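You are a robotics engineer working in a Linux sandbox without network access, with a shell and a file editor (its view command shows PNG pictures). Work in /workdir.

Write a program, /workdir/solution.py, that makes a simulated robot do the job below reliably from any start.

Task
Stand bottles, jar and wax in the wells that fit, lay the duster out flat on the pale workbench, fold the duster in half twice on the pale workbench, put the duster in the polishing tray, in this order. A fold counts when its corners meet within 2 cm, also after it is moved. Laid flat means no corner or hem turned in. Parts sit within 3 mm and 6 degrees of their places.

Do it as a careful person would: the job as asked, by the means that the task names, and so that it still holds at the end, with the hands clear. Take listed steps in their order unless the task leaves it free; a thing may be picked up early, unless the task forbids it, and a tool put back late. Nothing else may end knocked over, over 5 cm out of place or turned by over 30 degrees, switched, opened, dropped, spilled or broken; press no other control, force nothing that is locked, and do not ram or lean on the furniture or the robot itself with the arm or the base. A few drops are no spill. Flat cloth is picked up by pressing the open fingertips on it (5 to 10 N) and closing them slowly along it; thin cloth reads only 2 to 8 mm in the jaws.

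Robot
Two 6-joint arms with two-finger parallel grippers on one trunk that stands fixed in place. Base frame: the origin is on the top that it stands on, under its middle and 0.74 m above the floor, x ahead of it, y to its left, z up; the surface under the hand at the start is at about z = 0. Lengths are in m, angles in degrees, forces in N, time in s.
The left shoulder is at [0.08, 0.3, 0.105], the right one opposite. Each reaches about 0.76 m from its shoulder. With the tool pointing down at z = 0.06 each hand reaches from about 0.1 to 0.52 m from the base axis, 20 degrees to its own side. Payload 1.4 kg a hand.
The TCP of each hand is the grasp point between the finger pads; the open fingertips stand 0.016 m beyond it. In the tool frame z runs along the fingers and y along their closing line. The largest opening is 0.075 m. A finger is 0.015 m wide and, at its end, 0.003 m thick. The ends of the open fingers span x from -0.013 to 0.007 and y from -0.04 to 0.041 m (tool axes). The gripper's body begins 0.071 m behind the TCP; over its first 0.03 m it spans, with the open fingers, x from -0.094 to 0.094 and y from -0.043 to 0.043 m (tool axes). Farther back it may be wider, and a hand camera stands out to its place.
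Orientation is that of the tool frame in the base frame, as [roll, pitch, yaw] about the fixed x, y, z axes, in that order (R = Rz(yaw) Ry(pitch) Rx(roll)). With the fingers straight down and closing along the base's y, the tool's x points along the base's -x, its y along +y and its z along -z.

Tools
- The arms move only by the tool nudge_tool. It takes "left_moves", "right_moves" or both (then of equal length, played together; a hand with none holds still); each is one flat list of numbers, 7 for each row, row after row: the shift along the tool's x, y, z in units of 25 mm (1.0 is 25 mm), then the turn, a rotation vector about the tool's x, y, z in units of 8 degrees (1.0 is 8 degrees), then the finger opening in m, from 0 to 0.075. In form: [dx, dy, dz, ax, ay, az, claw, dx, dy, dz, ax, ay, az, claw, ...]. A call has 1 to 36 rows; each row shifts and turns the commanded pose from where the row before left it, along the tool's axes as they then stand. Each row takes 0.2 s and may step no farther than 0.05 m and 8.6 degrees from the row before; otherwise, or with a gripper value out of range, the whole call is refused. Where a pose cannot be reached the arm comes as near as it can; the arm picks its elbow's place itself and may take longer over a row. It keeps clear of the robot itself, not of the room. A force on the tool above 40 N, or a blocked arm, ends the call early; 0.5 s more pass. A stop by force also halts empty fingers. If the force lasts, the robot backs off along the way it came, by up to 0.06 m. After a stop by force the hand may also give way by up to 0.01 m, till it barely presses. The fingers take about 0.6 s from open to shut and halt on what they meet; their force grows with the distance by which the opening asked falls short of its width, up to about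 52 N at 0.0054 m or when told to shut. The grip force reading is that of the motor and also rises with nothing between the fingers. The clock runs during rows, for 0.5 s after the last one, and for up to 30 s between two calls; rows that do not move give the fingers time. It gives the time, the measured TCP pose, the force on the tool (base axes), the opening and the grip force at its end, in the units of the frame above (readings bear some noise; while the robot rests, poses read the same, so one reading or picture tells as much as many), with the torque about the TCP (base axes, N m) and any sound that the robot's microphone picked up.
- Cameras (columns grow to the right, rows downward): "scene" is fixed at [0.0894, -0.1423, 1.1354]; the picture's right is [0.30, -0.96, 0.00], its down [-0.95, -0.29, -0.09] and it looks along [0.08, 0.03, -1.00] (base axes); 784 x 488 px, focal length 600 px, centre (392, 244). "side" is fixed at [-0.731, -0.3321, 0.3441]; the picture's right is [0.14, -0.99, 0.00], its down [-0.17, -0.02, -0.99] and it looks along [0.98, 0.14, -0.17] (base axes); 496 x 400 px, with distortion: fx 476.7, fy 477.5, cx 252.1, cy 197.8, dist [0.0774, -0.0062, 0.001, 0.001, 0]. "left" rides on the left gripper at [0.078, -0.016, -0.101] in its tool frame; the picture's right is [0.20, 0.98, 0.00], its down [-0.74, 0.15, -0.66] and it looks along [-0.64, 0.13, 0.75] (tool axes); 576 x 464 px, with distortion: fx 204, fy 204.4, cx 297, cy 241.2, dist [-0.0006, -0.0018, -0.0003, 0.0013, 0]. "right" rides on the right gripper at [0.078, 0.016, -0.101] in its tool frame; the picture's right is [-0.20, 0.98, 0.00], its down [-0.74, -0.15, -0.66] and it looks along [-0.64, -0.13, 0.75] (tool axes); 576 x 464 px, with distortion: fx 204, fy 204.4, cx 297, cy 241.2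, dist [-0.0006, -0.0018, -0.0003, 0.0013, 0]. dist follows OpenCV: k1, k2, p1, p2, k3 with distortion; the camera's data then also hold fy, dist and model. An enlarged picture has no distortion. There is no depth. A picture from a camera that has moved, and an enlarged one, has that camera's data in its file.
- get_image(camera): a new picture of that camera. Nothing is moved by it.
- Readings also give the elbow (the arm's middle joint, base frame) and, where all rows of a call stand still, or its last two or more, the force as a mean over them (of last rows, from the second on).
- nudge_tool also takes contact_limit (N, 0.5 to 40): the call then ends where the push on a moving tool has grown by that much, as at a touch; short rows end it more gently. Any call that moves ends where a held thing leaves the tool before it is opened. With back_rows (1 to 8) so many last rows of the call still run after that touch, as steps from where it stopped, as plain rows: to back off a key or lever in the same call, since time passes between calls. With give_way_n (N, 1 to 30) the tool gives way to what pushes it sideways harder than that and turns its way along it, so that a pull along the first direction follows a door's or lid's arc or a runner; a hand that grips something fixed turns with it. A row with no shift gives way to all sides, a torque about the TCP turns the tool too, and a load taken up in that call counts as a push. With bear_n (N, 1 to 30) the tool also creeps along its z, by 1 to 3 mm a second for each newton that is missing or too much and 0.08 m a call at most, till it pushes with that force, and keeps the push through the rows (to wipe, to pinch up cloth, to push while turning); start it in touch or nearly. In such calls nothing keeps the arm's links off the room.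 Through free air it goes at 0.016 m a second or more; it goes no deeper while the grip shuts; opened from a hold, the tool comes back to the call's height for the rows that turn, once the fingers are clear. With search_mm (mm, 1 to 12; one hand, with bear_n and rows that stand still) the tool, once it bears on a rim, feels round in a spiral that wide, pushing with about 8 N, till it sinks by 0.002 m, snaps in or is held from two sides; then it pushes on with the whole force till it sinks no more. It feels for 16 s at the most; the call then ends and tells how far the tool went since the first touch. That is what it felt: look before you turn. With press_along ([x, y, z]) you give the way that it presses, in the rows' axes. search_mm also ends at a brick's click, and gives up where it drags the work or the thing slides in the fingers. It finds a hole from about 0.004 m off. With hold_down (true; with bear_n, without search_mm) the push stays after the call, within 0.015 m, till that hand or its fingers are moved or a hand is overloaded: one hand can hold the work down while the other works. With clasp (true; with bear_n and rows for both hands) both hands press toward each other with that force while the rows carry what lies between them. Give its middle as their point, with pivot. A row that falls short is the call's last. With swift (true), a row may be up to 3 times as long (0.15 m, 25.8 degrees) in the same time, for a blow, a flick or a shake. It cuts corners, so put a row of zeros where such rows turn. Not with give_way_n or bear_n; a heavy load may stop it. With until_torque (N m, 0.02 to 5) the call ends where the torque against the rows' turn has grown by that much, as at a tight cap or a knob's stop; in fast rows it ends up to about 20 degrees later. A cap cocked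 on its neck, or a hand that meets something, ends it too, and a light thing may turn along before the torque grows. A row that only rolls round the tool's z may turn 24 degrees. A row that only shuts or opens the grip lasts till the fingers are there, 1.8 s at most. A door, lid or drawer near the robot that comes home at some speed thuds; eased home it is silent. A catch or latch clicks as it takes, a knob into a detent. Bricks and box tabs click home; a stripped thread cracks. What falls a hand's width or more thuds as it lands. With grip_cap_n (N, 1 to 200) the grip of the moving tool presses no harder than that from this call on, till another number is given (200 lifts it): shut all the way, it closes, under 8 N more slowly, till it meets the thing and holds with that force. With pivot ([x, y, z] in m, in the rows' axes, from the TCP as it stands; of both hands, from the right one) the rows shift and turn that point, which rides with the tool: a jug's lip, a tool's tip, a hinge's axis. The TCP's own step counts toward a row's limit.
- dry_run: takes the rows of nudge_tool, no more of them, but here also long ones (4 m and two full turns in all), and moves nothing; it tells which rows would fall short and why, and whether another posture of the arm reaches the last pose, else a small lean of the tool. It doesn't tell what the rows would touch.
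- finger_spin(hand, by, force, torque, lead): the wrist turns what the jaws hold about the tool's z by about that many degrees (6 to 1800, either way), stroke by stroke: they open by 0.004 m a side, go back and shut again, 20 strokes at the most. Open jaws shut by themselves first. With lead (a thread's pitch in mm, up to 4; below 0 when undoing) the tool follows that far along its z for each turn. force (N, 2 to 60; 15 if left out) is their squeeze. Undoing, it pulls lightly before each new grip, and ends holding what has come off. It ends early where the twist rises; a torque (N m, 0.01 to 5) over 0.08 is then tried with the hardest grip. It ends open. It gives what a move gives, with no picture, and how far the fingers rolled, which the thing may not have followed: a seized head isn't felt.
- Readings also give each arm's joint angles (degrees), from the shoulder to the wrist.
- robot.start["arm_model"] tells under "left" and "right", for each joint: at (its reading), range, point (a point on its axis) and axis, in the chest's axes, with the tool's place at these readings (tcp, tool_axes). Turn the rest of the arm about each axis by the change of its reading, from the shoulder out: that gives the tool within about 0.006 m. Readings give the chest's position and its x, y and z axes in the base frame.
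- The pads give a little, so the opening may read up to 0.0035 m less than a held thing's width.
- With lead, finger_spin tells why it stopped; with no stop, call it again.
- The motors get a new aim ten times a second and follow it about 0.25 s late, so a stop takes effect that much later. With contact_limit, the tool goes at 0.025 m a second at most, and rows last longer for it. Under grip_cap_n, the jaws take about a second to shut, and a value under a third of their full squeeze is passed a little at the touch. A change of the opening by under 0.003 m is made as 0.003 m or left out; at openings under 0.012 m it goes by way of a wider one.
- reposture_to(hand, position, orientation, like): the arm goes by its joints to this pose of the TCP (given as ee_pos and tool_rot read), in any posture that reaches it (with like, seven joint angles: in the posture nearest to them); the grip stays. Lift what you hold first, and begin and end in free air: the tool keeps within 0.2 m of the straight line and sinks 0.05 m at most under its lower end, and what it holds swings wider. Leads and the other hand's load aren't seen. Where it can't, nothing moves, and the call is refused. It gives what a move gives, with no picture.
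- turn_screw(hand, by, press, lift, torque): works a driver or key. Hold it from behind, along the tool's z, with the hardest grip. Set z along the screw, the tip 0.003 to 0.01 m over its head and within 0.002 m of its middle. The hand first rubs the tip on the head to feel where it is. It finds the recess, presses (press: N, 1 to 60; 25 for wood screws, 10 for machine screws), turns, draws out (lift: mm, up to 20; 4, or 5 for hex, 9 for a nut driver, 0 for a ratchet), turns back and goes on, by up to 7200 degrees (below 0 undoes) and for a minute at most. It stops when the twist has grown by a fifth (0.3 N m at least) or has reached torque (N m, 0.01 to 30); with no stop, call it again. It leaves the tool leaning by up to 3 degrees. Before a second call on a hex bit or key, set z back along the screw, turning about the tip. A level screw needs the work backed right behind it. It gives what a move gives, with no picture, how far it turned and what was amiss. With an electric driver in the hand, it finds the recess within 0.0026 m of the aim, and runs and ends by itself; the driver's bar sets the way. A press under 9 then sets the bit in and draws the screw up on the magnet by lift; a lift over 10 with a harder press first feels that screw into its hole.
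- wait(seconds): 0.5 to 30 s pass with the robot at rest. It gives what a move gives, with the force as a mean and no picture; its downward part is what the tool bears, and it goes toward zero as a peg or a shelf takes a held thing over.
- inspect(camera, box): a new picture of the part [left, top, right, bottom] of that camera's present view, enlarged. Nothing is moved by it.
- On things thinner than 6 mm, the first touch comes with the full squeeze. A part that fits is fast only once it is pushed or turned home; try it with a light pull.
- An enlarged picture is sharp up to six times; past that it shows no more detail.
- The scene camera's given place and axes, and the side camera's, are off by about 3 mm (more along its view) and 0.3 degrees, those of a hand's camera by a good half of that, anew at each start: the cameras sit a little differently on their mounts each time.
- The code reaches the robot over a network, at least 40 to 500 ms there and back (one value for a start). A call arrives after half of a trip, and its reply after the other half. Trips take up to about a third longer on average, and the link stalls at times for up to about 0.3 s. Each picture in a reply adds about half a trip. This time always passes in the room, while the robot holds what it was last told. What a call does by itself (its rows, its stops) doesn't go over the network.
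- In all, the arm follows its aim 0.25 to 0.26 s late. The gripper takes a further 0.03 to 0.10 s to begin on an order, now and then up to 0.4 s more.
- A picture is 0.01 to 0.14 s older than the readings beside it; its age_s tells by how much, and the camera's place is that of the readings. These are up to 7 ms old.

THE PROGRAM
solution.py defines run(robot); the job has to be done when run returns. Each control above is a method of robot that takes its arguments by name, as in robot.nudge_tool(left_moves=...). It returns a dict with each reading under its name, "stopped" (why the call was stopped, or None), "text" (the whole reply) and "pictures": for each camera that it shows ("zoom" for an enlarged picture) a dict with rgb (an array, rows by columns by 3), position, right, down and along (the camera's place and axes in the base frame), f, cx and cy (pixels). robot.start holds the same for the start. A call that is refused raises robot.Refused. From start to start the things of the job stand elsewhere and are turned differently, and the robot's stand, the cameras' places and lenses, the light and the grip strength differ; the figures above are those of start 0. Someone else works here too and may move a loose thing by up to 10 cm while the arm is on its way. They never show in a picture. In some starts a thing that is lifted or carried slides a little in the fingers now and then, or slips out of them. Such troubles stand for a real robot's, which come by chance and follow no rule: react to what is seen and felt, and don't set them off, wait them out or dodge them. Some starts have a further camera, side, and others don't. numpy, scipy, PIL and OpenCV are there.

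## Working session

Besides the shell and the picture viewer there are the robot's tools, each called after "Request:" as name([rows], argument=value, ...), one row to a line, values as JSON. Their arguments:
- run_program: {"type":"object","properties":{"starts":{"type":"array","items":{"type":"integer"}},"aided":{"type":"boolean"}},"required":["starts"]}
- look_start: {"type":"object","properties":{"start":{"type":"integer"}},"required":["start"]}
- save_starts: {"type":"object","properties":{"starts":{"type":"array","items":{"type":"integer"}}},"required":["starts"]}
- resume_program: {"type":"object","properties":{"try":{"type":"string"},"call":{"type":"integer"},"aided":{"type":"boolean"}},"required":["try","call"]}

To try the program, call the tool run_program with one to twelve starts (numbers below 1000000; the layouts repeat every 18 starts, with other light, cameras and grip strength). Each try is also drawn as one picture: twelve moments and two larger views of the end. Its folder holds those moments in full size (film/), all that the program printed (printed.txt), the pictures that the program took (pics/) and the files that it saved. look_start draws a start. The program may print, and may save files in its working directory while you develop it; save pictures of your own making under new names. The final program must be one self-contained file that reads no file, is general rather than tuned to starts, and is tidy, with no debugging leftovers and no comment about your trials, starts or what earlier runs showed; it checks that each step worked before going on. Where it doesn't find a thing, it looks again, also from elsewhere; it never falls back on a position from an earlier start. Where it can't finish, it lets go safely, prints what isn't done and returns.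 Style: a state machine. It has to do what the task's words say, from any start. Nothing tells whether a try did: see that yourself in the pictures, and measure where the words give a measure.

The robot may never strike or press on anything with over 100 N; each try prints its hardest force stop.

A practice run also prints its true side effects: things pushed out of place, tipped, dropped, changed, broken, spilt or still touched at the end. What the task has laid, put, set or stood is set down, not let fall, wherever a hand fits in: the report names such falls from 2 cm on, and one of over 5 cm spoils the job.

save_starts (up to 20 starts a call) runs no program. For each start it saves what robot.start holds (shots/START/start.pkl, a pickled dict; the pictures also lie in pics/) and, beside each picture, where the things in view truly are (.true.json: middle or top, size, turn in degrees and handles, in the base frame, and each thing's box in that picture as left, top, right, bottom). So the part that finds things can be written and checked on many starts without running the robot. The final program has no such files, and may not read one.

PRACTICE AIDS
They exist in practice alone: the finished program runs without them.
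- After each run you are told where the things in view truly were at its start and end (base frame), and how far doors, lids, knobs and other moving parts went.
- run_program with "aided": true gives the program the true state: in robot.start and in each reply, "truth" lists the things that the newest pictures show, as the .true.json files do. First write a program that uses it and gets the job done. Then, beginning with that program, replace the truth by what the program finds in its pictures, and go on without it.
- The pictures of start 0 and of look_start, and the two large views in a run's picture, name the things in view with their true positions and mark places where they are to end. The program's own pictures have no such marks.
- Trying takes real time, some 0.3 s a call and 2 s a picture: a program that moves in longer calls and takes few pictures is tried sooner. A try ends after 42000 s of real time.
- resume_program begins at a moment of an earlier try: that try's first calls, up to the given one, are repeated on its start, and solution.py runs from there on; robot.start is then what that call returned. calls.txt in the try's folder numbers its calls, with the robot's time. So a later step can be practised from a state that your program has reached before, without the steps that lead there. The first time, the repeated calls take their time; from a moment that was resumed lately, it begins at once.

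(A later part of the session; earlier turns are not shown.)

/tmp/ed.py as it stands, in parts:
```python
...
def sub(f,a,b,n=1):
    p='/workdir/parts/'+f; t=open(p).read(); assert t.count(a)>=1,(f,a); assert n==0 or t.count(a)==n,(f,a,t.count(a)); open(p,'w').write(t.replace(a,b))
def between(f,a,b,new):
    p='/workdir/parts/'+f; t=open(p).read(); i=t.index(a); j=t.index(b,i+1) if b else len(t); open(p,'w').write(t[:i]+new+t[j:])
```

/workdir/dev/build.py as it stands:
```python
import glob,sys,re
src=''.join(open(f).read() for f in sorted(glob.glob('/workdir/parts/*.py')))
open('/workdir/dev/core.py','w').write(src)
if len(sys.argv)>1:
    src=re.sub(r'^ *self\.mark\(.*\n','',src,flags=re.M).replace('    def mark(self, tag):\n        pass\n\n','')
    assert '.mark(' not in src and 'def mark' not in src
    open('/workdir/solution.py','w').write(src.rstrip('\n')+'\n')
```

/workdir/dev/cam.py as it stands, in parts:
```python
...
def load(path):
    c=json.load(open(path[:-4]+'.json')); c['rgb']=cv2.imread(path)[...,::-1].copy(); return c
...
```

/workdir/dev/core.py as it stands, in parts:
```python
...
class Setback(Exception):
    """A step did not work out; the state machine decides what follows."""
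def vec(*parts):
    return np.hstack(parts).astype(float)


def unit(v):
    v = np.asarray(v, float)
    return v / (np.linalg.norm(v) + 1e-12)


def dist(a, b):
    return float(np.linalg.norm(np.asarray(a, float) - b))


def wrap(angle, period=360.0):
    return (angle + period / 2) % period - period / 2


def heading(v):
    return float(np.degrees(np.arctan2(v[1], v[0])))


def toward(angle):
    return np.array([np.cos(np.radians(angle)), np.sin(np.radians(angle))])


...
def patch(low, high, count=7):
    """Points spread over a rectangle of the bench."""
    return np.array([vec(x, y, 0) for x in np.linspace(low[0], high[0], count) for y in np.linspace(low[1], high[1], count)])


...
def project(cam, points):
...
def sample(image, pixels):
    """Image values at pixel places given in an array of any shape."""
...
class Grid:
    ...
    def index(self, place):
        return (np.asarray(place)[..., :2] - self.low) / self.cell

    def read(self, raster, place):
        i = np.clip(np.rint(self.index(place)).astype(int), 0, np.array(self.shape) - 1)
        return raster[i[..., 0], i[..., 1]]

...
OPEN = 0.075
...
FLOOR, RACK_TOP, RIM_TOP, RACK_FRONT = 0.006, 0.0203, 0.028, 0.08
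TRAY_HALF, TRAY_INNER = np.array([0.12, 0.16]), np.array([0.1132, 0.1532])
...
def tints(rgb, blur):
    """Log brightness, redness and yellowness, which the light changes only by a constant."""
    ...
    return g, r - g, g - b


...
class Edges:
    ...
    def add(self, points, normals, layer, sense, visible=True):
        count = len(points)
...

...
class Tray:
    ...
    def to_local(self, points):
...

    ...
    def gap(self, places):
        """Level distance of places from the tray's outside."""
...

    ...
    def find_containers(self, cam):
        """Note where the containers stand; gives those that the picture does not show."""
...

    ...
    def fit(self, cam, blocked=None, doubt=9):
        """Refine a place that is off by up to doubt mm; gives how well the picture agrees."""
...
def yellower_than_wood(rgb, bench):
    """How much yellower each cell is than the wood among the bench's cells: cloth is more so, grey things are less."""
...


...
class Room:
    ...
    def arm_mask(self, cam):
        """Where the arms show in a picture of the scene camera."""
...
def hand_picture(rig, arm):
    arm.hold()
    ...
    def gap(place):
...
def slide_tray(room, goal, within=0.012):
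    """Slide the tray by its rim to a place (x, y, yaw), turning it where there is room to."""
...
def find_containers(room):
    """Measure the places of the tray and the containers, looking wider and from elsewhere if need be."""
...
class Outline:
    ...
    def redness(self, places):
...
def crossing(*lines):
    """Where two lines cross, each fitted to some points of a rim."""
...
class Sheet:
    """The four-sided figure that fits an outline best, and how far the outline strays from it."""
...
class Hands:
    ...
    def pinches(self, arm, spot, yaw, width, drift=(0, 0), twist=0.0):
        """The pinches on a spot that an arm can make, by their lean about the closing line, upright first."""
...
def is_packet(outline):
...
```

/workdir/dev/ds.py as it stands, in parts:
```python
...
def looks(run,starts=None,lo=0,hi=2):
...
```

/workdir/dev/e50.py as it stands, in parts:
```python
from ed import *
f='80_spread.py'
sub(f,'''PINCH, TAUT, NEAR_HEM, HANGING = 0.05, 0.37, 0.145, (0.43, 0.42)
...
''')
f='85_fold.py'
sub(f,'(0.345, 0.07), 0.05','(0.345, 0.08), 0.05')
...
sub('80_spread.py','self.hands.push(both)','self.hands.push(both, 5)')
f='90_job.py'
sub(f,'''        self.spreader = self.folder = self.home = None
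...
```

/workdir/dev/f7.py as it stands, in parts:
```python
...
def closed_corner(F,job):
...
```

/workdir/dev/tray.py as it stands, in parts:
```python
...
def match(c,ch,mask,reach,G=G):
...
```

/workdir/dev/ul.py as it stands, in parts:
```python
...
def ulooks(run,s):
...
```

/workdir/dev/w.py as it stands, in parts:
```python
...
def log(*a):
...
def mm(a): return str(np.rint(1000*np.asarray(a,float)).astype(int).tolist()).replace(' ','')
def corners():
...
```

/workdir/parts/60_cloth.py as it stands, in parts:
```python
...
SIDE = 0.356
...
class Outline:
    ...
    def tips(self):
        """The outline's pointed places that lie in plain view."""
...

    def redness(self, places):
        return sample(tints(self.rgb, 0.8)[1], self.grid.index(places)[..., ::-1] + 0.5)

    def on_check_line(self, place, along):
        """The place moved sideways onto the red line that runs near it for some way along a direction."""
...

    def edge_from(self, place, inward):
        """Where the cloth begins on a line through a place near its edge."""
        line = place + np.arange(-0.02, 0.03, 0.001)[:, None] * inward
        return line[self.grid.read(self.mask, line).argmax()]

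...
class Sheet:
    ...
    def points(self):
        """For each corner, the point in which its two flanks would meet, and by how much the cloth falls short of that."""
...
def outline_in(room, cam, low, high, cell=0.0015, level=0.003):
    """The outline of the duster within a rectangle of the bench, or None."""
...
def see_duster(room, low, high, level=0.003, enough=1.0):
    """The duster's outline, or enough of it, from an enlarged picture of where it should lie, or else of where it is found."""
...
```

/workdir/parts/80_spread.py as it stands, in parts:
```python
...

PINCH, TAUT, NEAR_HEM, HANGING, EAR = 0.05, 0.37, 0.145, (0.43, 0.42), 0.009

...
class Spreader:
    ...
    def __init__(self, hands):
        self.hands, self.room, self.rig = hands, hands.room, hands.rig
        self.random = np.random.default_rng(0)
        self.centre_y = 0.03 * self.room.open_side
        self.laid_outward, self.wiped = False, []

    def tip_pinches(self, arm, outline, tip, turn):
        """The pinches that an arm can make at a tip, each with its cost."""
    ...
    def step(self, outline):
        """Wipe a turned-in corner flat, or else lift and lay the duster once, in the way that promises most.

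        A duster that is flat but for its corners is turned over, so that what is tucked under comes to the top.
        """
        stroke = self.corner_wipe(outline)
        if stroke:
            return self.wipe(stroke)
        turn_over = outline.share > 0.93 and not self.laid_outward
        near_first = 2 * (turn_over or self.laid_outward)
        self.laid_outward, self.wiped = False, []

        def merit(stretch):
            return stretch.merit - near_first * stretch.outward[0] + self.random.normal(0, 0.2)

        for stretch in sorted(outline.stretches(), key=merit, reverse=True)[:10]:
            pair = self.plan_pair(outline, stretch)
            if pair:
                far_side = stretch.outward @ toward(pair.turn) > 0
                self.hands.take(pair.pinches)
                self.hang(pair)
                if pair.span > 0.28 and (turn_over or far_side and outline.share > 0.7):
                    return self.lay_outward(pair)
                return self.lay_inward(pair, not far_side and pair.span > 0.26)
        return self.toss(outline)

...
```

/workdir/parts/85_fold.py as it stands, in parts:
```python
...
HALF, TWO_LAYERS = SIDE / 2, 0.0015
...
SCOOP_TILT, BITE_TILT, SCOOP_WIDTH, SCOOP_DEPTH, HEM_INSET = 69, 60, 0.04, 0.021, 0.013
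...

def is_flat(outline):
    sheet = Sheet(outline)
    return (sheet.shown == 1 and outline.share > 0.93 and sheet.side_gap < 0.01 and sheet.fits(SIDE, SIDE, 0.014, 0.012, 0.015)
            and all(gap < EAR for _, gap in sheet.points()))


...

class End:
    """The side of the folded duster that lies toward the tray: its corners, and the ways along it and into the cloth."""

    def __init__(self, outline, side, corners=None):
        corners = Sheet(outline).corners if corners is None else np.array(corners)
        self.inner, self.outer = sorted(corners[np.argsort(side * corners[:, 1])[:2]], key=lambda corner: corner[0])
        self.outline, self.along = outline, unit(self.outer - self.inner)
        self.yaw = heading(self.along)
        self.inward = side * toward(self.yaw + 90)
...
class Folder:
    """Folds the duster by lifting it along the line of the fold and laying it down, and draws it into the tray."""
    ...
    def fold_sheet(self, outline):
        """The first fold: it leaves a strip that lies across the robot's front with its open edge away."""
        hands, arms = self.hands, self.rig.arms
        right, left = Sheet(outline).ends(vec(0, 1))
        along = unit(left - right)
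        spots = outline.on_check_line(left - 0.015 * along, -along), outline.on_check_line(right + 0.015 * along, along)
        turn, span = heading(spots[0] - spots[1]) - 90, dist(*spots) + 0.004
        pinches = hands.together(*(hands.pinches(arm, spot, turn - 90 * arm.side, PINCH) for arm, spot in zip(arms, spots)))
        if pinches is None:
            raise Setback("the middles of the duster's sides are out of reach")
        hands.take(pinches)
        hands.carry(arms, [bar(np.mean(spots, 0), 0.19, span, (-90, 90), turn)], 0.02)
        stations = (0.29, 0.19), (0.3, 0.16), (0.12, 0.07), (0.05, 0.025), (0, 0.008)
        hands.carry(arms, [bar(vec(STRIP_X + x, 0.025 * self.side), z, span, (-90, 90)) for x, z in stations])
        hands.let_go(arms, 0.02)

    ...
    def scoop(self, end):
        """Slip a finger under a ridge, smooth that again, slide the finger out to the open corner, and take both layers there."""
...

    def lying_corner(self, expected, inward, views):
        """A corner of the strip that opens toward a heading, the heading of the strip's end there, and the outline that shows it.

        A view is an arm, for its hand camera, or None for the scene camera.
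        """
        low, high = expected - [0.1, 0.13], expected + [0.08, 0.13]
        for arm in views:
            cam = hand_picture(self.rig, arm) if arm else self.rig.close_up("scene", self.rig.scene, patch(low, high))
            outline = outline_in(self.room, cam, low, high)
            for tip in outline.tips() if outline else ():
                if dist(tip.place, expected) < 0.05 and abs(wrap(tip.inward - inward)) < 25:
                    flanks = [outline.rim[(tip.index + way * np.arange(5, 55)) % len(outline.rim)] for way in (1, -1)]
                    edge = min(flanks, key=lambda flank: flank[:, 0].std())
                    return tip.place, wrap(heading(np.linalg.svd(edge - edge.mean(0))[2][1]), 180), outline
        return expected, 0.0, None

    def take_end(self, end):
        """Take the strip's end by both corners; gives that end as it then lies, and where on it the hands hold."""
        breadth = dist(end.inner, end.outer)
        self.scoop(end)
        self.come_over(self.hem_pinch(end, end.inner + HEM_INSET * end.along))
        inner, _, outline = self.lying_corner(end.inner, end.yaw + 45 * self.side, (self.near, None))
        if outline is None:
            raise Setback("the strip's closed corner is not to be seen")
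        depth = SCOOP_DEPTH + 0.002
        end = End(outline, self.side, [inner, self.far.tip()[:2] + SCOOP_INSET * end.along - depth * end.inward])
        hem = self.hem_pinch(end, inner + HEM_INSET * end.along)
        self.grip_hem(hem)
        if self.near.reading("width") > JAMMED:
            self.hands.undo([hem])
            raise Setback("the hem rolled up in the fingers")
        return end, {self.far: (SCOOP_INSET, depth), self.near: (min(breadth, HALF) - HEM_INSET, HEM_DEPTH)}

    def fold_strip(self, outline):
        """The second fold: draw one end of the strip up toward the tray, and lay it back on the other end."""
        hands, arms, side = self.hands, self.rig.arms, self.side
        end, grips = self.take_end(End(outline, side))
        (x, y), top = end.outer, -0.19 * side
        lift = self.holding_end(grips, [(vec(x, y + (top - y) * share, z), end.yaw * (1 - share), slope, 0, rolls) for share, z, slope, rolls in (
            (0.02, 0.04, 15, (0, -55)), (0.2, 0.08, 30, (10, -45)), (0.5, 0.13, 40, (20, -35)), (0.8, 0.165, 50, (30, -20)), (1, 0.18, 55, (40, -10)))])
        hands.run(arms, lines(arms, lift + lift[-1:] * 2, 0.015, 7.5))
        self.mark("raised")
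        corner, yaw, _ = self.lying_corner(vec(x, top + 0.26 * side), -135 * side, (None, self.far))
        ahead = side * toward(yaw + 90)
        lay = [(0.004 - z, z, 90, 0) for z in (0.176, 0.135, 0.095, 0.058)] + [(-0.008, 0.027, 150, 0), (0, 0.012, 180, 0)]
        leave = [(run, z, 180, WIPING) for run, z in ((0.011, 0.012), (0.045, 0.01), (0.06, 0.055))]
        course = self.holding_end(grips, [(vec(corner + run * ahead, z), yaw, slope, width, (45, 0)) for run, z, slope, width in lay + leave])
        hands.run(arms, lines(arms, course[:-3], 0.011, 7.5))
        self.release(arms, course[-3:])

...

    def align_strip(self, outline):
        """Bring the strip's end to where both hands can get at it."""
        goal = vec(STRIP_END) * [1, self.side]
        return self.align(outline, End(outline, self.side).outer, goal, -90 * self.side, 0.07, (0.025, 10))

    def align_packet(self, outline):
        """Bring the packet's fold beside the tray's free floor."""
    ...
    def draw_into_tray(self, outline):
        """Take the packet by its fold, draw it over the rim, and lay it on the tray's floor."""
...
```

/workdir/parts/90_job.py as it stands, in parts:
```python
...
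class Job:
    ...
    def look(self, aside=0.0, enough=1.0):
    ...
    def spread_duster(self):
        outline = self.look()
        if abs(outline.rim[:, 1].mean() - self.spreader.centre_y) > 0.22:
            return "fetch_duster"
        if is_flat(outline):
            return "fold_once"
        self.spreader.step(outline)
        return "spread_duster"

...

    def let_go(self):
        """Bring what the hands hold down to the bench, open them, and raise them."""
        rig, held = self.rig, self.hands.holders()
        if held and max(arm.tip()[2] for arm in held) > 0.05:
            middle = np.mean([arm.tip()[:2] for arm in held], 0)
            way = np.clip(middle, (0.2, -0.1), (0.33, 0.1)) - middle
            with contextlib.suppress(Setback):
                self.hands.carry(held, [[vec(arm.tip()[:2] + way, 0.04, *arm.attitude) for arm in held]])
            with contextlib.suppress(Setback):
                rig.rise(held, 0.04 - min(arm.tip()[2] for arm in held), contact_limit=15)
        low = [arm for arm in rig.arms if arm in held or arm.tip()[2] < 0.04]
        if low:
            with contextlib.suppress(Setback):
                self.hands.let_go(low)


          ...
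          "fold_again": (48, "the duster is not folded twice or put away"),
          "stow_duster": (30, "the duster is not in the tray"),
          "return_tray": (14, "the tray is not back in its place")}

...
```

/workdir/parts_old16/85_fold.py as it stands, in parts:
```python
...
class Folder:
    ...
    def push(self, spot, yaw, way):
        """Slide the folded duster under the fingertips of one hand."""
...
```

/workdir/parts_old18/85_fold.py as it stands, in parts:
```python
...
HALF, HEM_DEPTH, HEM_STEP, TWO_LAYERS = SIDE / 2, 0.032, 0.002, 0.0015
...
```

View /workdir/view/m.png

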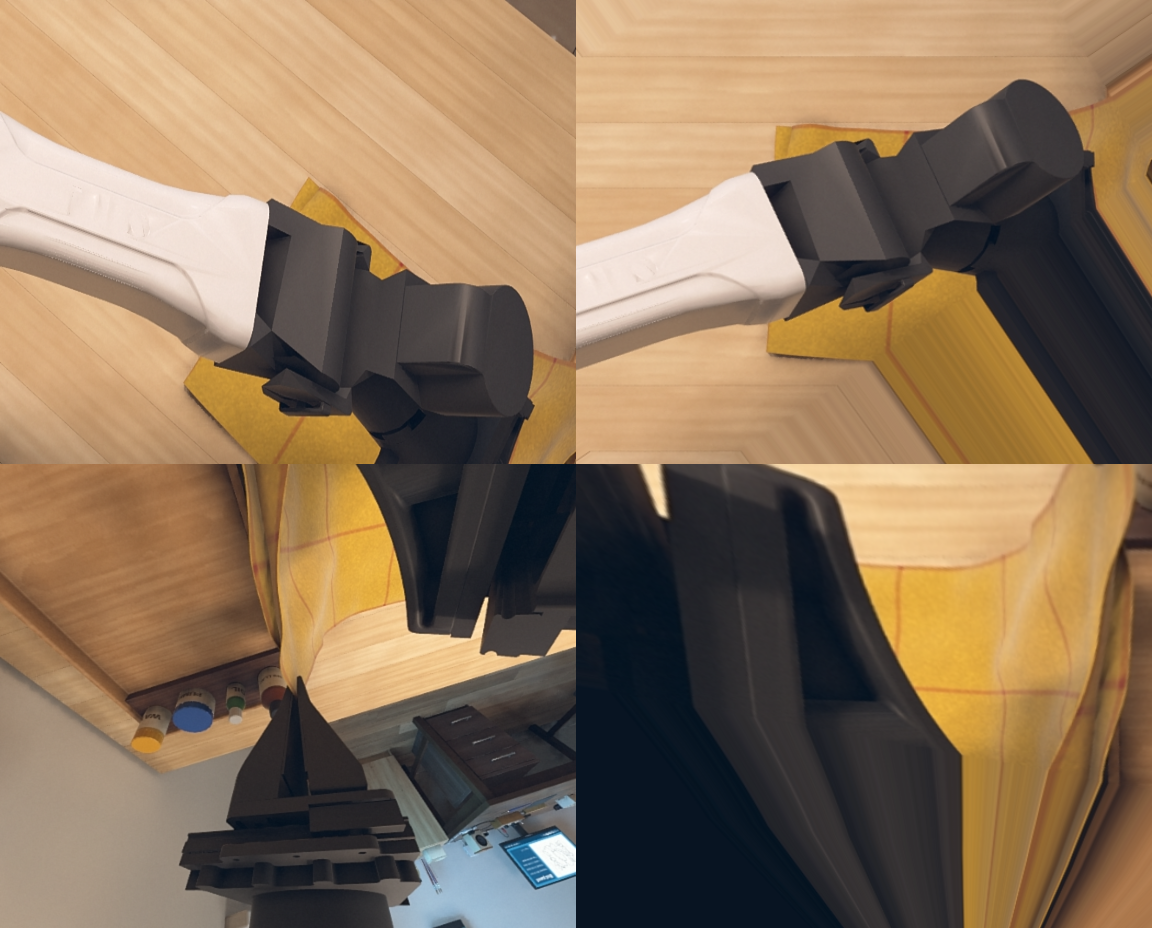

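```bash
cd /workdir; grep -n "def tints" -A22 dev/core.py; grep -n "^class Grid" -A32 dev/core.py; grep -n "^def sample" -A8 dev/core.py; grep -n "^def project" -A16 dev/core.py; grep -n "^def patch" -A6 dev/core.py; cat dev/t44.py
```

```text
501:def tints(rgb, blur):
502-    """Log brightness, redness and yellowness, which the light changes only by a constant."""
503-    r, g, b = np.moveaxis(np.log(cv2.GaussianBlur(rgb.astype(np.float32), (0, 0), blur) + 4), -1, 0)
504-    return g, r - g, g - b
505-
506-
507-def edge_layers(rgb, blur):
508-    """The two images in which the tray's edges are sought: brightness and warmth."""
509-    light, red, yellow = tints(rgb, blur)
510-    return np.dstack([np.exp(light) / 100, 3 * red + 1.5 * yellow])
511-
512-
513-class Edges:
514-    """Points on a model's outlines, with normals, the layer that shows them and their sense."""
515-
516-    def __init__(self):
517-        self.parts = []
518-
519-    def add(self, points, normals, layer, sense, visible=True):
520-        count = len(points)
521-        rest = [np.broadcast_to(v, count) for v in (layer, sense, visible)]
522-        self.parts.append((points, np.broadcast_to(normals, points.shape), *rest))
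523-
135:class Grid:
136-    """A top-down raster of part of the bench; rows run along x, columns along y."""
137-
138-    def __init__(self, low, high, cell):
139-        self.low, self.cell = np.array(low, float), cell
140-        self.shape = tuple(np.ceil((np.array(high) - low) / cell).astype(int))
141-
142-    def places(self):
143-        return self.place(np.moveaxis(np.indices(self.shape), 0, -1))
144-
145-    def place(self, index):
146-        return self.low + np.asarray(index) * self.cell
147-
148-    def index(self, place):
149-        return (np.asarray(place)[..., :2] - self.low) / self.cell
150-
151-    def read(self, raster, place):
152-        i = np.clip(np.rint(self.index(place)).astype(int), 0, np.array(self.shape) - 1)
153-        return raster[i[..., 0], i[..., 1]]
154-
155-    def picture(self, cam, z=0.0):
156-        """The camera's picture laid on the plane z, and which cells it covers."""
157-        points = np.dstack([self.places(), np.full(self.shape, z)])
158-        pixels = project(cam, points)
159-        shrink = self.cell * cam["f"] / max(cam["position"][2], 0.1)
160-        rgb = cv2.GaussianBlur(cam["rgb"], (0, 0), 0.4 * shrink) if shrink > 1.5 else cam["rgb"]
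161-        return sample(rgb, pixels), in_picture(cam, pixels, 1)
162-
163-
164-# ---------------------------------------------------------------------- arms
165-
166-UPPER_ARM, FOREARM, FOREARM_BEND, WRIST = 0.264, 0.2523, 13.76, 0.0738
167-WRIST_TO_TCP = np.array([0.044, 0.0, 0.1667])
113:def sample(image, pixels):
114-    """Image values at pixel places given in an array of any shape."""
115-    shape = pixels.shape[:-1]
116-    flat = (pixels.reshape(-1, 2) - 0.5).astype(np.float32)
117-    count = len(flat)
118-    flat = np.vstack([flat, np.zeros((1000 - count % 1000, 2), np.float32)]).reshape(-1, 1000, 2)
119-    values = cv2.remap(image, flat[..., 0], flat[..., 1], cv2.INTER_LINEAR, borderMode=cv2.BORDER_REPLICATE)
120-    return values.reshape(-1, *image.shape[2:])[:count].reshape(*shape, *image.shape[2:])
121-
94:def project(cam, points):
95-    d = np.asarray(points, float) - cam["position"]
96-    z = np.maximum(d @ cam["along"], 1e-4)
97-    x, y = d @ cam["right"] / z, d @ cam["down"] / z
98-    if cam.get("dist") is not None:
99-        k1, k2, p1, p2, k3 = cam["dist"]
100-        xs, ys = np.clip(x, -2, 2), np.clip(y, -2, 2)
101-        r2 = xs * xs + ys * ys
102-        gain = 1 + r2 * (k1 + r2 * (k2 + r2 * k3))
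103-        x, y = (x * gain + 2 * p1 * xs * ys + p2 * (r2 + 2 * xs * xs),
104-                y * gain + p1 * (r2 + 2 * ys * ys) + 2 * p2 * xs * ys)
105-    return np.stack([cam["f"] * x + cam["cx"], cam.get("fy", cam["f"]) * y + cam["cy"]], -1)
106-
107-
108-def in_picture(cam, pixels, border=0):
109-    rows, cols = cam["rgb"].shape[:2]
110-    return ((pixels > border) & (pixels < [cols - border, rows - border])).all(-1)
87:def patch(low, high, count=7):
88-    """Points spread over a rectangle of the bench."""
89-    return np.array([vec(x, y, 0) for x in np.linspace(low[0], high[0], count) for y in np.linspace(low[1], high[1], count)])
90-
91-
92-# ------------------------------------------------------------------- cameras
93-
from ds import *
from mont import mont
ims=[];labs=[];seen=set()
for run in sorted({d.split('/')[3][:3] for d in glob.glob('/workdir/runs/*/log.txt')}):
  for name,state,o,C in looks(run,lo=.21,hi=.29):
    sh=Sheet(o); key=np.round(C*200).tobytes()
    if key in seen or sh.size.max()>.205 or sh.size.min()<.155: continue
    seen.add(key); g=max(dist(a,b) for a in C for b in C)*1000
    L=[o.line_shown(sh.midpoints[k],sh.midpoints[k+2]) for k in(0,1)]
    print(name,state[:6],'gap %.0f'%g,np.round(sh.lengths*1000),np.round(sh.size*1000),'stray %.0f'%(sh.stray*1000),'share %.3f'%o.share,np.round(L,2))
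    i=o.grid.index(sh.middle).astype(int); ims.append(np.ascontiguousarray(o.rgb[max(i[0]-80,0):i[0]+80,max(i[1]-80,0):i[1]+80][::-1,::-1,::-1])); labs.append(name[:3]+name[-4:]+' %.0f'%g)
cv2.imwrite('/workdir/view/m.png',mont(ims,11,1,labs))
```

```bash
cd /workdir; grep -n "def yellower_than_wood" -A10 dev/core.py; cat > dev/t53.py <<'E'
from ds import *
from ul import ulooks
if not os.path.exists('/tmp/packets.pkl'):
    P=[];seen=set()
    for run in sorted({d.split('/')[3][:3] for d in glob.glob('/workdir/runs/*/log.txt')}):
      if run<'106': continue
      for name,state,o,C in looks(run,lo=.21,hi=.29):
        sh=Sheet(o); key=np.round(C*200).tobytes()
        if key in seen or sh.size.max()>.205 or sh.size.min()<.155 or state in('spread_duster','fetch_duster') and sh.stray>.03: continue
        seen.add(key); P.append((name,state,o,C))
    for s,ns in((44,(775,)),(45,(741,2159,2169))):
        for n,o in ulooks('146',s):
            if n in ns: P.append((f'146_{s}:{n}','stow',o,np.zeros((4,3))))
    pickle.dump(P,open('/tmp/packets.pkl','wb'))
P=pickle.load(open('/tmp/packets.pkl','rb'))
def check_line(o,a,b,reach=0.026):
    offsets=np.outer(np.arange(-reach,reach,0.001),toward(heading(b-a)+90))
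    lines=(a+offsets)[:,None,None]+np.linspace(0,1,30)[:,None]*((b+offsets)[None,:]-(a+offsets)[:,None])[:,:,None]
    red=o.redness(lines); score=np.sort(red,-1)[...,:22].mean(-1)
    i,j=np.unravel_index(score.argmax(),score.shape); return a+offsets[i],b+offsets[j],score.max()-np.median(score)
for name,state,o,C in P:
    S=Sheet(o); side=1 if (C[:,1].mean() if C.any() else 1)>o.middle[1] else -1
    k=np.argmax(S.corners@[1,side]); c=S.corners[k]; e=[unit(S.corners[k-j]-c) for j in(1,3)]
    L=[]; sc=[]
    for u,v in(e,e[::-1]):
        a,b,s=check_line(o,c+0.089*u+0.028*v,c+0.089*u+0.11*v); n=toward(heading(b-a)+90); n*=np.sign(n@u); L.append(np.linspace(a,b,12)-0.088*n); sc.append(s)
    T=crossing(*L); g=max(dist(a,b) for a in C for b in C)*1000
    light=tints(o.rgb,1.0)[0]+1.0*tints(o.rgb,1.0)[1]; dark=ndimage.grey_closing(light,size=(13,13))-light
    f=S.corners[np.argmax(S.corners@[1,-side])]; diag=f+(S.middle-f)*np.linspace(.3,.9,20)[:,None,None]+np.linspace(-.025,.025,35)[:,None]*toward(heading(S.middle-f)+90)
    cre=np.median(o.grid.read(dark,diag).max(1))
    print(name.ljust(11),state[:4],'gap %3.0f'%g,'pred %2.0f'%(1000*dist(T,c)),np.rint(1000*(T-c)*[1,side]).astype(int),'line %.2f'%min(sc),'crease %.2f'%cre,np.rint(np.sort(S.lengths)*1000).astype(int),'s%.0f'%(S.stray*1000),'ok'*is_packet(o))
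E
time dev/py dev/t53.py
```

```text
780:def yellower_than_wood(rgb, bench):
781-    """How much yellower each cell is than the wood among the bench's cells: cloth is more so, grey things are less."""
782-    yellow, wood = tints(rgb, 0.7)[2], 0.3
783-    for window in (0.2, 0.1):
784-        wood = np.median(np.append(yellow[bench & (abs(yellow - wood) < window)], wood))
785-    return yellow - wood
786-
787-
788-def prism_gap(level_gap, z, top):
789-    return np.hypot(level_gap, np.maximum(z - top, 0))
790-
106_9:433    gap  39 pred 27 [  1 -27] line 0.08 crease 0.04 [150 176 194 207] s14 
108_9:392   brin gap 212 pred  8 [6 4] line 0.09 crease 0.09 [172 174 177 182] s10 ok
111_9:448    gap  33 pred 22 [ 10 -20] line 0.08 crease 0.08 [166 175 176 186] s5 ok
112_9:417   brin gap  32 pred 22 [  3 -21] line 0.08 crease 0.04 [162 175 183 190] s8 ok
113_9:419   brin gap  24 pred 12 [-11  -5] line 0.08 crease 0.04 [174 174 175 177] s3 ok
114_9:412   brin gap 227 pred 12 [  6 -10] line 0.05 crease 0.13 [175 177 177 190] s5 ok
117_9:392   brin gap  18 pred 11 [-5 -9] line 0.09 crease 0.05 [173 174 176 178] s4 ok
117_9:402   brin gap  18 pred 11 [-6 -9] line 0.09 crease 0.05 [173 175 175 179] s4 ok
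117_9:464   retu gap  28 pred 22 [-15 -16] line 0.09 crease 0.06 [168 169 179 182] s9 ok
117_9:479   retu gap  26 pred 22 [-21  -6] line 0.10 crease 0.06 [169 171 179 180] s8 ok
118_9:439   retu gap  22 pred 16 [ -3 -16] line 0.09 crease 0.05 [164 167 177 181] s9 ok
119_9:414   stow gap  18 pred 11 [ -5 -10] line 0.09 crease 0.05 [173 175 176 180] s4 ok
119_9:425   stow gap  17 pred 11 [ -5 -10] line 0.09 crease 0.04 [174 174 176 179] s3 ok
120_20:391  stow gap  22 pred 14 [ -2 -14] line 0.08 crease 0.04 [175 176 178 181] s3 ok
120_20:399  stow gap  22 pred 14 [ -2 -14] line 0.09 crease 0.05 [174 175 178 181] s3 ok
120_20:428  stow gap  27 pred 20 [ -4 -20] line 0.09 crease 0.04 [166 174 179 184] s9 ok
120_20:455  stow gap  31 pred 22 [ -2 -22] line 0.09 crease 0.07 [167 175 176 183] s5 ok
120_20:463  stow gap  30 pred 21 [ -4 -21] line 0.09 crease 0.06 [167 174 178 184] s6 ok
120_20:490  stow gap  41 pred 26 [  0 -26] line 0.04 crease 0.06 [158 168 183 185] s11 ok
120_20:518  retu gap  56 pred 56 [ 9 55] line 0.00 crease 0.05 [161 165 185 202] s14 
120_21:402  stow gap  26 pred  4 [-2 -3] line 0.09 crease 0.04 [174 174 176 177] s3 ok
120_21:411  stow gap  26 pred  3 [-1 -3] line 0.09 crease 0.04 [174 174 176 178] s4 ok
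120_21:439  retu gap  23 pred  2 [ 0 -2] line 0.09 crease 0.07 [162 165 171 176] s8 ok
120_25:581  stow gap  28 pred 23 [-19 -12] line 0.08 crease 0.03 [168 176 176 192] s17 
120_26:476  stow gap   8 pred  7 [ 2 -7] line 0.08 crease 0.03 [175 176 177 181] s4 ok
120_26:486  stow gap   9 pred  7 [ 2 -7] line 0.07 crease 0.03 [176 176 176 180] s5 ok
120_26:513  retu gap  35 pred 29 [ -1 -29] line 0.06 crease 0.07 [162 164 191 193] s18 
120_28:688  stow gap 237 pred  3 [0 3] line 0.07 crease 0.23 [177 177 180 182] s8 ok
120_28:698  stow gap 237 pred  6 [1 6] line 0.08 crease 0.14 [176 177 178 181] s9 ok
120_28:729  retu gap 240 pred 16 [ -2 -16] line 0.08 crease 0.15 [167 182 185 195] s17 
124_9:411    gap  18 pred 11 [ -4 -10] line 0.08 crease 0.06 [174 174 174 179] s4 ok
124_9:436    gap  20 pred 10 [-7 -7] line 0.08 crease 0.06 [154 159 169 177] s9 
124_9:462   stow gap  24 pred 13 [-11  -6] line 0.08 crease 0.06 [155 158 172 176] s8 
126_9:415    gap  23 pred 21 [21  0] line 0.07 crease 0.03 [171 175 176 179] s4 ok
126_9:422    gap  24 pred 21 [21 -1] line 0.07 crease 0.04 [172 174 175 180] s5 ok
133_9:410    gap  18 pred 12 [ -6 -10] line 0.09 crease 0.06 [173 175 176 179] s4 ok
134_9:410   stow gap  18 pred 11 [-6 -9] line 0.09 crease 0.06 [173 176 176 180] s5 ok
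143_18:876  stow gap  13 pred  4 [ 1 -4] line 0.09 crease 0.03 [167 179 180 188] s5 ok
143_18:884  stow gap  12 pred  5 [ 2 -4] line 0.09 crease 0.04 [167 178 180 188] s5 ok
143_18:917  retu gap  14 pred  2 [ 1 -1] line 0.08 crease 0.12 [147 176 177 190] s27 
143_20:486  stow gap  11 pred 13 [  3 -12] line 0.10 crease 0.04 [175 177 177 178] s7 ok
143_20:496  stow gap  11 pred 13 [  3 -13] line 0.10 crease 0.04 [174 175 179 179] s8 ok
143_20:530  fetc gap   7 pred  6 [-1 -6] line 0.09 crease 0.02 [171 175 176 179] s7 ok
143_21:584  stow gap 200 pred  6 [-4  4] line 0.02 crease 0.14 [174 175 177 181] s7 ok
143_21:595  stow gap 199 pred  4 [0 4] line 0.02 crease 0.14 [173 174 177 181] s7 ok
143_21:630  fetc gap 183 pred  2 [0 2] line 0.02 crease 0.15 [163 175 176 177] s7 ok
143_35:472  stow gap  14 pred  5 [-1  5] line 0.05 crease 0.03 [167 174 177 178] s5 ok
143_35:482  stow gap  13 pred  1 [0 1] line 0.07 crease 0.03 [167 174 177 178] s5 ok
143_35:517  fetc gap   9 pred  2 [1 2] line 0.08 crease 0.02 [174 175 181 181] s5 ok
146_44:775  stow gap   0 pred 25 [-23  -8] line 0.08 crease 0.05 [175 175 177 192] s17 
146_45:741  stow gap   0 pred  4 [4 0] line 0.07 crease 0.02 [169 174 176 179] s23 
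146_45:2159 stow gap   0 pred 11 [ -2 -11] line 0.09 crease 0.03 [175 176 177 178] s4 ok
146_45:2169 stow gap   0 pred 12 [  1 -12] line 0.09 crease 0.03 [175 176 177 178] s4 ok
real	0m18.178s
user	0m16.054s
sys	0m2.482s
```

```bash
cd /workdir; cp -r parts parts_old21
cat > dev/e51.py <<'E'
from ed import *
f='60_cloth.py'
between(f,'    def redness(self, places):','    def edge_from(','''    def check_line(self, a, b, reach):
        """Points on the straight red line that runs within reach of the way from a to b, and how clearly it shows."""
        offsets, shares = np.outer(np.arange(-reach, reach, 0.001), toward(heading(b - a) + 90)), np.linspace(0, 1, 30)[:, None]
        tried = ((a + offsets)[:, None, None] * (1 - shares) + (b + offsets)[:, None] * shares).reshape(-1, 30, 2)
        redness = np.sort(sample(tints(self.rgb, 0.8)[1], self.grid.index(tried)[..., ::-1] + 0.5))[:, :22].mean(1)
        return tried[redness.argmax()], redness.max() - np.median(redness)

    def crease(self, a, b):
        """How dark the furrow is that runs near the way from a to b."""
        light = sum(tints(self.rgb, 1.0)[:2])
        band = np.linspace(a, b, 20)[:, None] + np.linspace(-0.025, 0.025, 35)[:, None] * toward(heading(b - a) + 90)
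        return np.median(self.grid.read(ndimage.grey_closing(light, 13) - light, band).max(1))

''')
f='85_fold.py'
between(f,'def is_flat(outline):','class End:','''def is_flat(outline, ripples):
    sheet = Sheet(outline)
    return (sheet.shown == 1 and outline.share > 0.93 - ripples and sheet.side_gap < 0.01 + ripples / 4
            and sheet.fits(SIDE, SIDE, 0.02 + ripples, 0.012, 0.012 + ripples)
            and all(gap < EAR + ripples / 4 for _, gap in sheet.points()))


def is_strip(outline, rumpled=0.0):
    sheet = Sheet(outline)
    return sheet.shown > 0.7 and sheet.fits(SIDE, HALF, 0.014 + rumpled, 0.007 + rumpled / 4, 0.01 + rumpled / 2)


def is_packet(outline):
    size = Sheet(outline).size
    return outline.share > 0.215 and size.min() > HALF - 0.02 and size.max() < HALF + 0.022


def corners_meet(outline, side):
    """Whether the red cross on a packet puts the top layer's corner on the open corner, with no loose layer across it."""
    sheet = Sheet(outline)
    k = np.argmax(sheet.corners @ (1, side))
    corner, hems = sheet.corners[k], []
    for u, v in itertools.permutations([unit(sheet.corners[k - j] - corner) for j in (1, 3)]):
        line, clearness = outline.check_line(corner + HALF / 2 * u + 0.028 * v, corner + HALF / 2 * u + 0.11 * v, 0.026)
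        if clearness < 0.035:
            return False
        hems.append(line - (HALF / 2 - 0.001) * u)
    bend = sheet.corners[np.argmax(sheet.corners @ (1, -side))] - sheet.middle
    return dist(crossing(*hems), corner) < 0.0125 and outline.crease(sheet.middle + 0.7 * bend, sheet.middle + 0.1 * bend) < 0.085


''')
sub(f,'spots = outline.on_check_line(left - 0.015 * along, -along), outline.on_check_line(right + 0.015 * along, along)',
 'spots = [outline.check_line(end + 0.015 * way, end + 0.08 * way, 0.014)[0][0] for end, way in ((left, -along), (right, along))]')
between(f,'    def lying_corner(self','    def take_end(','''    def closed_corner(self, end):
        """The closed corner of the strip's end as it now lies, and the outline that shows it."""
        low, high = end.inner - [0.1, 0.13], end.inner + [0.08, 0.13]
        for view in (lambda: hand_picture(self.rig, self.near), lambda: self.rig.close_up("scene", self.rig.scene, patch(low, high))):
            outline = outline_in(self.room, view(), low, high)
            for tip in outline.tips() if outline else ():
                if dist(tip.place, end.inner) < 0.05 and abs(wrap(tip.inward - end.yaw - 45 * self.side)) < 25:
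                    return tip.place, outline
        raise Setback("the strip's closed corner is not to be seen")

    def lying_end(self, expected, breadth):
        """The open corner and the heading of the strip's lying end, fitted to the edges that the arms leave in view."""
        cam = self.rig.close_up("scene", self.rig.scene, patch(expected - [0.24, 0.1], expected + [0.07, 0.1]))
        yellow = yellower_than_wood(cam["rgb"], self.room.arm_mask(cam) == 0)
        kinds = cv2.GaussianBlur(np.dstack([yellow > 0.23, (yellow < 0.17) & (yellow > -0.1)]).astype(np.float32), (0, 0), 1.5)
        insets, runs = np.meshgrid(np.arange(-0.06, 0.25, 0.001), np.arange(-0.11, 0.035, 0.001), indexing="ij")
        count, fits = int(breadth / 0.001), []
        for yaw in np.arange(-16.0, 17):
            places = expected - insets[..., None] * toward(yaw) + self.side * runs[..., None] * toward(yaw + 90)
            cloth, wood = np.moveaxis(sample(kinds, project(cam, np.dstack([places, 0 * runs + 0.003]))), -1, 0)
            outer, inner, end = (np.roll(cloth, 2 * way, axis) * np.roll(wood, -2 * way, axis) for axis, way in ((0, -1), (0, 1), (1, 1)))
            sides, end = (outer[:120] + inner[count:count + 120]).cumsum(1), end.cumsum(0)
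            score = (sides[:, 70:] - sides[:, :-70]) + (end[count:count + 120] - end[:120])[:, 70:]
            score -= 300 * abs(runs[:120, 70:])
            i, j = np.unravel_index(score.argmax(), score.shape)
            fits.append((score.max(), places[i, j + 70], yaw))
        score, corner, yaw = max(fits, key=lambda fit: fit[0])
        return (corner, yaw) if score > 25 else (expected, 0.0)

''')
sub(f,'''        breadth = dist(end.inner, end.outer)
        self.scoop(end)
''','''        breadth = min(dist(end.inner, end.outer), HALF)
        self.scoop(end)
''')
sub(f,'''        inner, _, outline = self.lying_corner(end.inner, end.yaw + 45 * self.side, (self.near, None))
        if outline is None:
            raise Setback("the strip's closed corner is not to be seen")
''','''        inner, outline = self.closed_corner(end)
''')
sub(f,'(min(breadth, HALF) - HEM_INSET, HEM_DEPTH)','(breadth - HEM_INSET, HEM_DEPTH)')
sub(f,'corner, yaw, _ = self.lying_corner(vec(x, top + 0.26 * side), -135 * side, (None, self.far))','corner, yaw = self.lying_end(vec(x, top + 0.26 * side), Sheet(outline).lengths.min())')
sub(f,'''    def align_strip(self, outline):''','''    def press_fold(self, outline):
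        """Flatten the packet's bulging fold, which lets its top half reach farther."""
        fold = End(outline, self.side)
        spot = fold.outer - (0.018 + OPEN / 2) * fold.along + 0.017 * fold.inward
        pinch = next(self.hands.pinches(self.near, spot, fold.yaw - 90 * self.side, OPEN), None)
        if pinch:
            self.hands.push([pinch], 12)

    def align_strip(self, outline):''')
f='80_spread.py'
sub(f,'0.145, (0.43, 0.42), 0.009','0.145, (0.43, 0.42), 0.0092')
sub(f,'''        self.laid_outward, self.wiped = False, []

    def tip_pinches''','''        self.laid_outward, self.folded, self.wiped = False, False, []
        self.share, self.stalls, self.ripples = 0.0, 0, 0.0

    def tip_pinches''')
sub(f,'''        A duster that is flat but for its corners is turned over, so that what is tucked under comes to the top.
''','''        A duster that is flat but for its corners is turned over, so that what is tucked under comes to the top, and
        more ripples are let pass afterwards. A folded one is taken by its open edge. The longer nothing changes, the
        more chance has a say.
''')
sub(f,'''        near_first = 2 * (turn_over or self.laid_outward)
        self.laid_outward, self.wiped = False, []

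        def merit(stretch):
            return stretch.merit - near_first * stretch.outward[0] + self.random.normal(0, 0.2)
''','''        near_first = -2 if self.folded else 2 * (turn_over or self.laid_outward)
        self.stalls = self.stalls + 1 if abs(outline.share - self.share) < 0.05 and not turn_over else 0
        self.ripples = min(self.ripples + 0.002 * turn_over, 0.004)
        self.laid_outward, self.folded, self.wiped, self.share = False, False, [], outline.share

        def merit(stretch):
            return stretch.merit - near_first * stretch.outward[0] + self.random.normal(0, 0.2 + 0.4 * self.stalls)
''')
f='90_job.py'
between(f,'        if is_flat(outline):','    def let_go(self):','''        if is_flat(outline, self.spreader.ripples):
            return "fold_once"
        self.spreader.step(outline)
        return "spread_duster"

    def fold_once(self):
        outline = self.look()
        if not is_flat(outline, self.spreader.ripples + 0.002):
            return "spread_duster"
        self.folder.fold_sheet(outline)
        self.spreader.folded = True
        return "check_strip"

    def check_strip(self):
        outline = self.look()
        if not is_strip(outline):
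            return "spread_duster"
        self.attempts = 0
        self.folder.align_strip(outline)
        return "fold_again"

    def fold_again(self):
        outline = self.look(0.06, 0.8)
        self.attempts += 1
        if self.attempts > 6 or not is_strip(outline, 0.012):
            return "spread_duster"
        if self.folder.align_strip(outline):
            return "fold_again"
        self.folder.fold_strip(outline)
        return "press_fold"

    def press_fold(self):
        outline = self.look()
        if not is_packet(outline):
            return "spread_duster"
        self.folder.press_fold(outline)
        self.attempts = 0
        return "stow_duster"

    def stow_duster(self):
        outline = self.look()
        self.attempts += 1
        if self.tray.gap(outline.middle[None]).min() == 0:
            return "check_tray"
        if self.attempts > 6 or not is_packet(outline) or not corners_meet(outline, self.room.open_side):
            return "spread_duster"
        if self.folder.align_packet(outline):
            return "stow_duster"
        self.folder.draw_into_tray(outline)
        return "check_tray"

    def packet_in_tray(self):
        """The duster's outline if it lies as a packet on the tray's floor, or None."""
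        tray = self.tray
        find_containers(self.room)
        outline = see_duster(self.room, tray.outline().min(0)[:2], tray.outline().max(0)[:2], level=FLOOR + 0.004)
        tray.cloth = tray.to_local(np.column_stack([outline.rim, 0 * outline.rim[:, 0]]))[:, :2]
        return outline if is_packet(outline) and (abs(tray.cloth) < TRAY_INNER + 0.002).all() else None

    def check_tray(self):
        outline = self.packet_in_tray()
        return "return_tray" if outline and corners_meet(outline, self.room.open_side, True) else "park_tray"

    def return_tray(self):
        room, tray = self.room, self.tray
        if not self.packet_in_tray():
            return "park_tray"
        if dist(tray.middle, self.home[:2]) > 0.02 or abs(wrap(tray.yaw - self.home[2])) > 6:
            slide_tray(room, self.home, 0.015)
            return "return_tray"
        return "done" if all(map(tray.seated, tray.containers)) else "stand_containers"

''')
sub(f,'''          "stow_duster": (30, "the duster is not in the tray"),
''','''          "press_fold": (16, "the duster is not in the tray"),
          "stow_duster": (40, "the duster is not in the tray"),
          "check_tray": (10, "the duster does not lie folded in the tray"),
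''')
f='85_fold.py'
sub(f,'''def corners_meet(outline, side):
    """Whether the red cross on a packet puts the top layer's corner on the open corner, with no loose layer across it."""
''','''def corners_meet(outline, side, creased=False):
    """Whether the red cross on a packet puts the top layer's corner on the open corner.

    Unless the packet may be creased, a furrow from the fold's far corner tells of a layer that was left behind.
    """
''')
sub(f,'''    return dist(crossing(*hems), corner) < 0.0125 and outline.crease(sheet.middle + 0.7 * bend, sheet.middle + 0.1 * bend) < 0.085
''','''    smooth = creased or outline.crease(sheet.middle + 0.7 * bend, sheet.middle + 0.1 * bend) < 0.085
    return smooth and dist(crossing(*hems), corner) < 0.0125
''')
E
dev/py dev/e51.py; python3 dev/build.py
cat > dev/t54.py <<'E'
from smoke import *
import re
from ds import looks
P=pickle.load(open('/tmp/packets.pkl','rb'))
out=[]
for name,state,o,C in P:
    side=1 if (C[:,1].mean() if C.any() else 1)>o.middle[1] else -1
    out.append('%d%s'%(1000*max(dist(a,b) for a in C for b in C),'+' if is_packet(o) and corners_meet(o,side,state in('return_tray','fetch_duster')) else '-'))
print(*out)
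class R:
    def __init__(s,cam): s.cam=cam; s.scene=cam
    def close_up(s,*a): return s.cam
def test(f,exp,side):
    F=Folder.__new__(Folder); cam=load(f); F.rig=R(cam); F.side=side; F.room=type('r',(),{'arm_mask':lambda s,c:(tints(c['rgb'],1)[0]<4.3).astype(np.uint8)})()
    t0=time.time(); c,y=F.lying_end(vec(exp),.175); print(f[14:],mm(c),y,'%.2fs'%(time.time()-t0),end=' ')
test('/workdir/runs/146_start44/pics/768_zoom.png',(.335,.07),1); print()
test('/workdir/runs/146_start45/pics/736_zoom.png',(.335,.07),1); print()
for d in sorted(glob.glob('/workdir/runs/1[2-4]*/log.txt')):
    for l in open(d):
        m=re.match(r'(\d+) +lying (\w+) (\S+) (\S+) expected (\S+) (\S+)',l)
        if m and eval(m[5])[0]>280 and os.path.exists(f:=d[:-7]+f'v{int(m[1]):04d}_scenez.png'):
            C=np.array(eval(m[6])); test(f,np.array(eval(m[5]))/1000,int(np.sign(eval(m[5])[1]))); print('old',m[3],m[4],'true',C[np.argsort(C[:,2])[:2],:2].tolist())
E
dev/py dev/t54.py
```

```text
39- 211- 33- 32- 23+ 227- 17+ 18+ 28- 26- 21- 17+ 17+ 21- 21- 27- 31- 30- 40- 55- 26+ 25+ 23+ 27- 8+ 9+ 35- 237- 236- 239- 18+ 19+ 23- 22- 23- 18+ 18+ 12+ 12+ 13+ 10- 10- 6+ 199- 198- 182- 13+ 12+ 9+ 0- 0+ 0+ 0+
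146_start44/pics/768_zoom.png [355,74] -2.0 0.12s 
146_start45/pics/736_zoom.png [315,86] 3.0 0.09s 
120_start20/v0384_scenez.png [381,71] -1.0 0.09s old [381,69] -1.7 true [[375, 75], [375, 69]]
120_start21/v0395_scenez.png [388,71] -2.0 0.09s old [388,70] -1.2 true [[393, 77], [394, 75]]
120_start25/v0574_scenez.png [379,68] -2.0 0.09s old [378,67] -2.2 true [[393, 68], [390, 60]]
120_start26/v0468_scenez.png [398,59] -2.0 0.09s old [397,58] -1.4 true [[396, 60], [395, 59]]
120_start28/v0681_scenez.png [378,77] -1.0 0.09s old [378,75] -0.9 true [[375, 73], [378, 67]]
143_start18/v0869_scenez.png [346,-69] 0.0 0.09s old [346,-69] -1.3 true [[340, -73], [340, -66]]
143_start20/v0479_scenez.png [379,67] -4.0 0.09s old [373,65] 0.1 true [[368, 68], [368, 71]]
143_start21/v0577_scenez.png [355,65] -4.0 0.09s old [354,65] -2.0 true [[358, 63], [361, 70]]
143_start35/v0465_scenez.png [348,73] -2.0 0.09s old [348,71] -1.9 true [[347, 64], [350, 71]]
```

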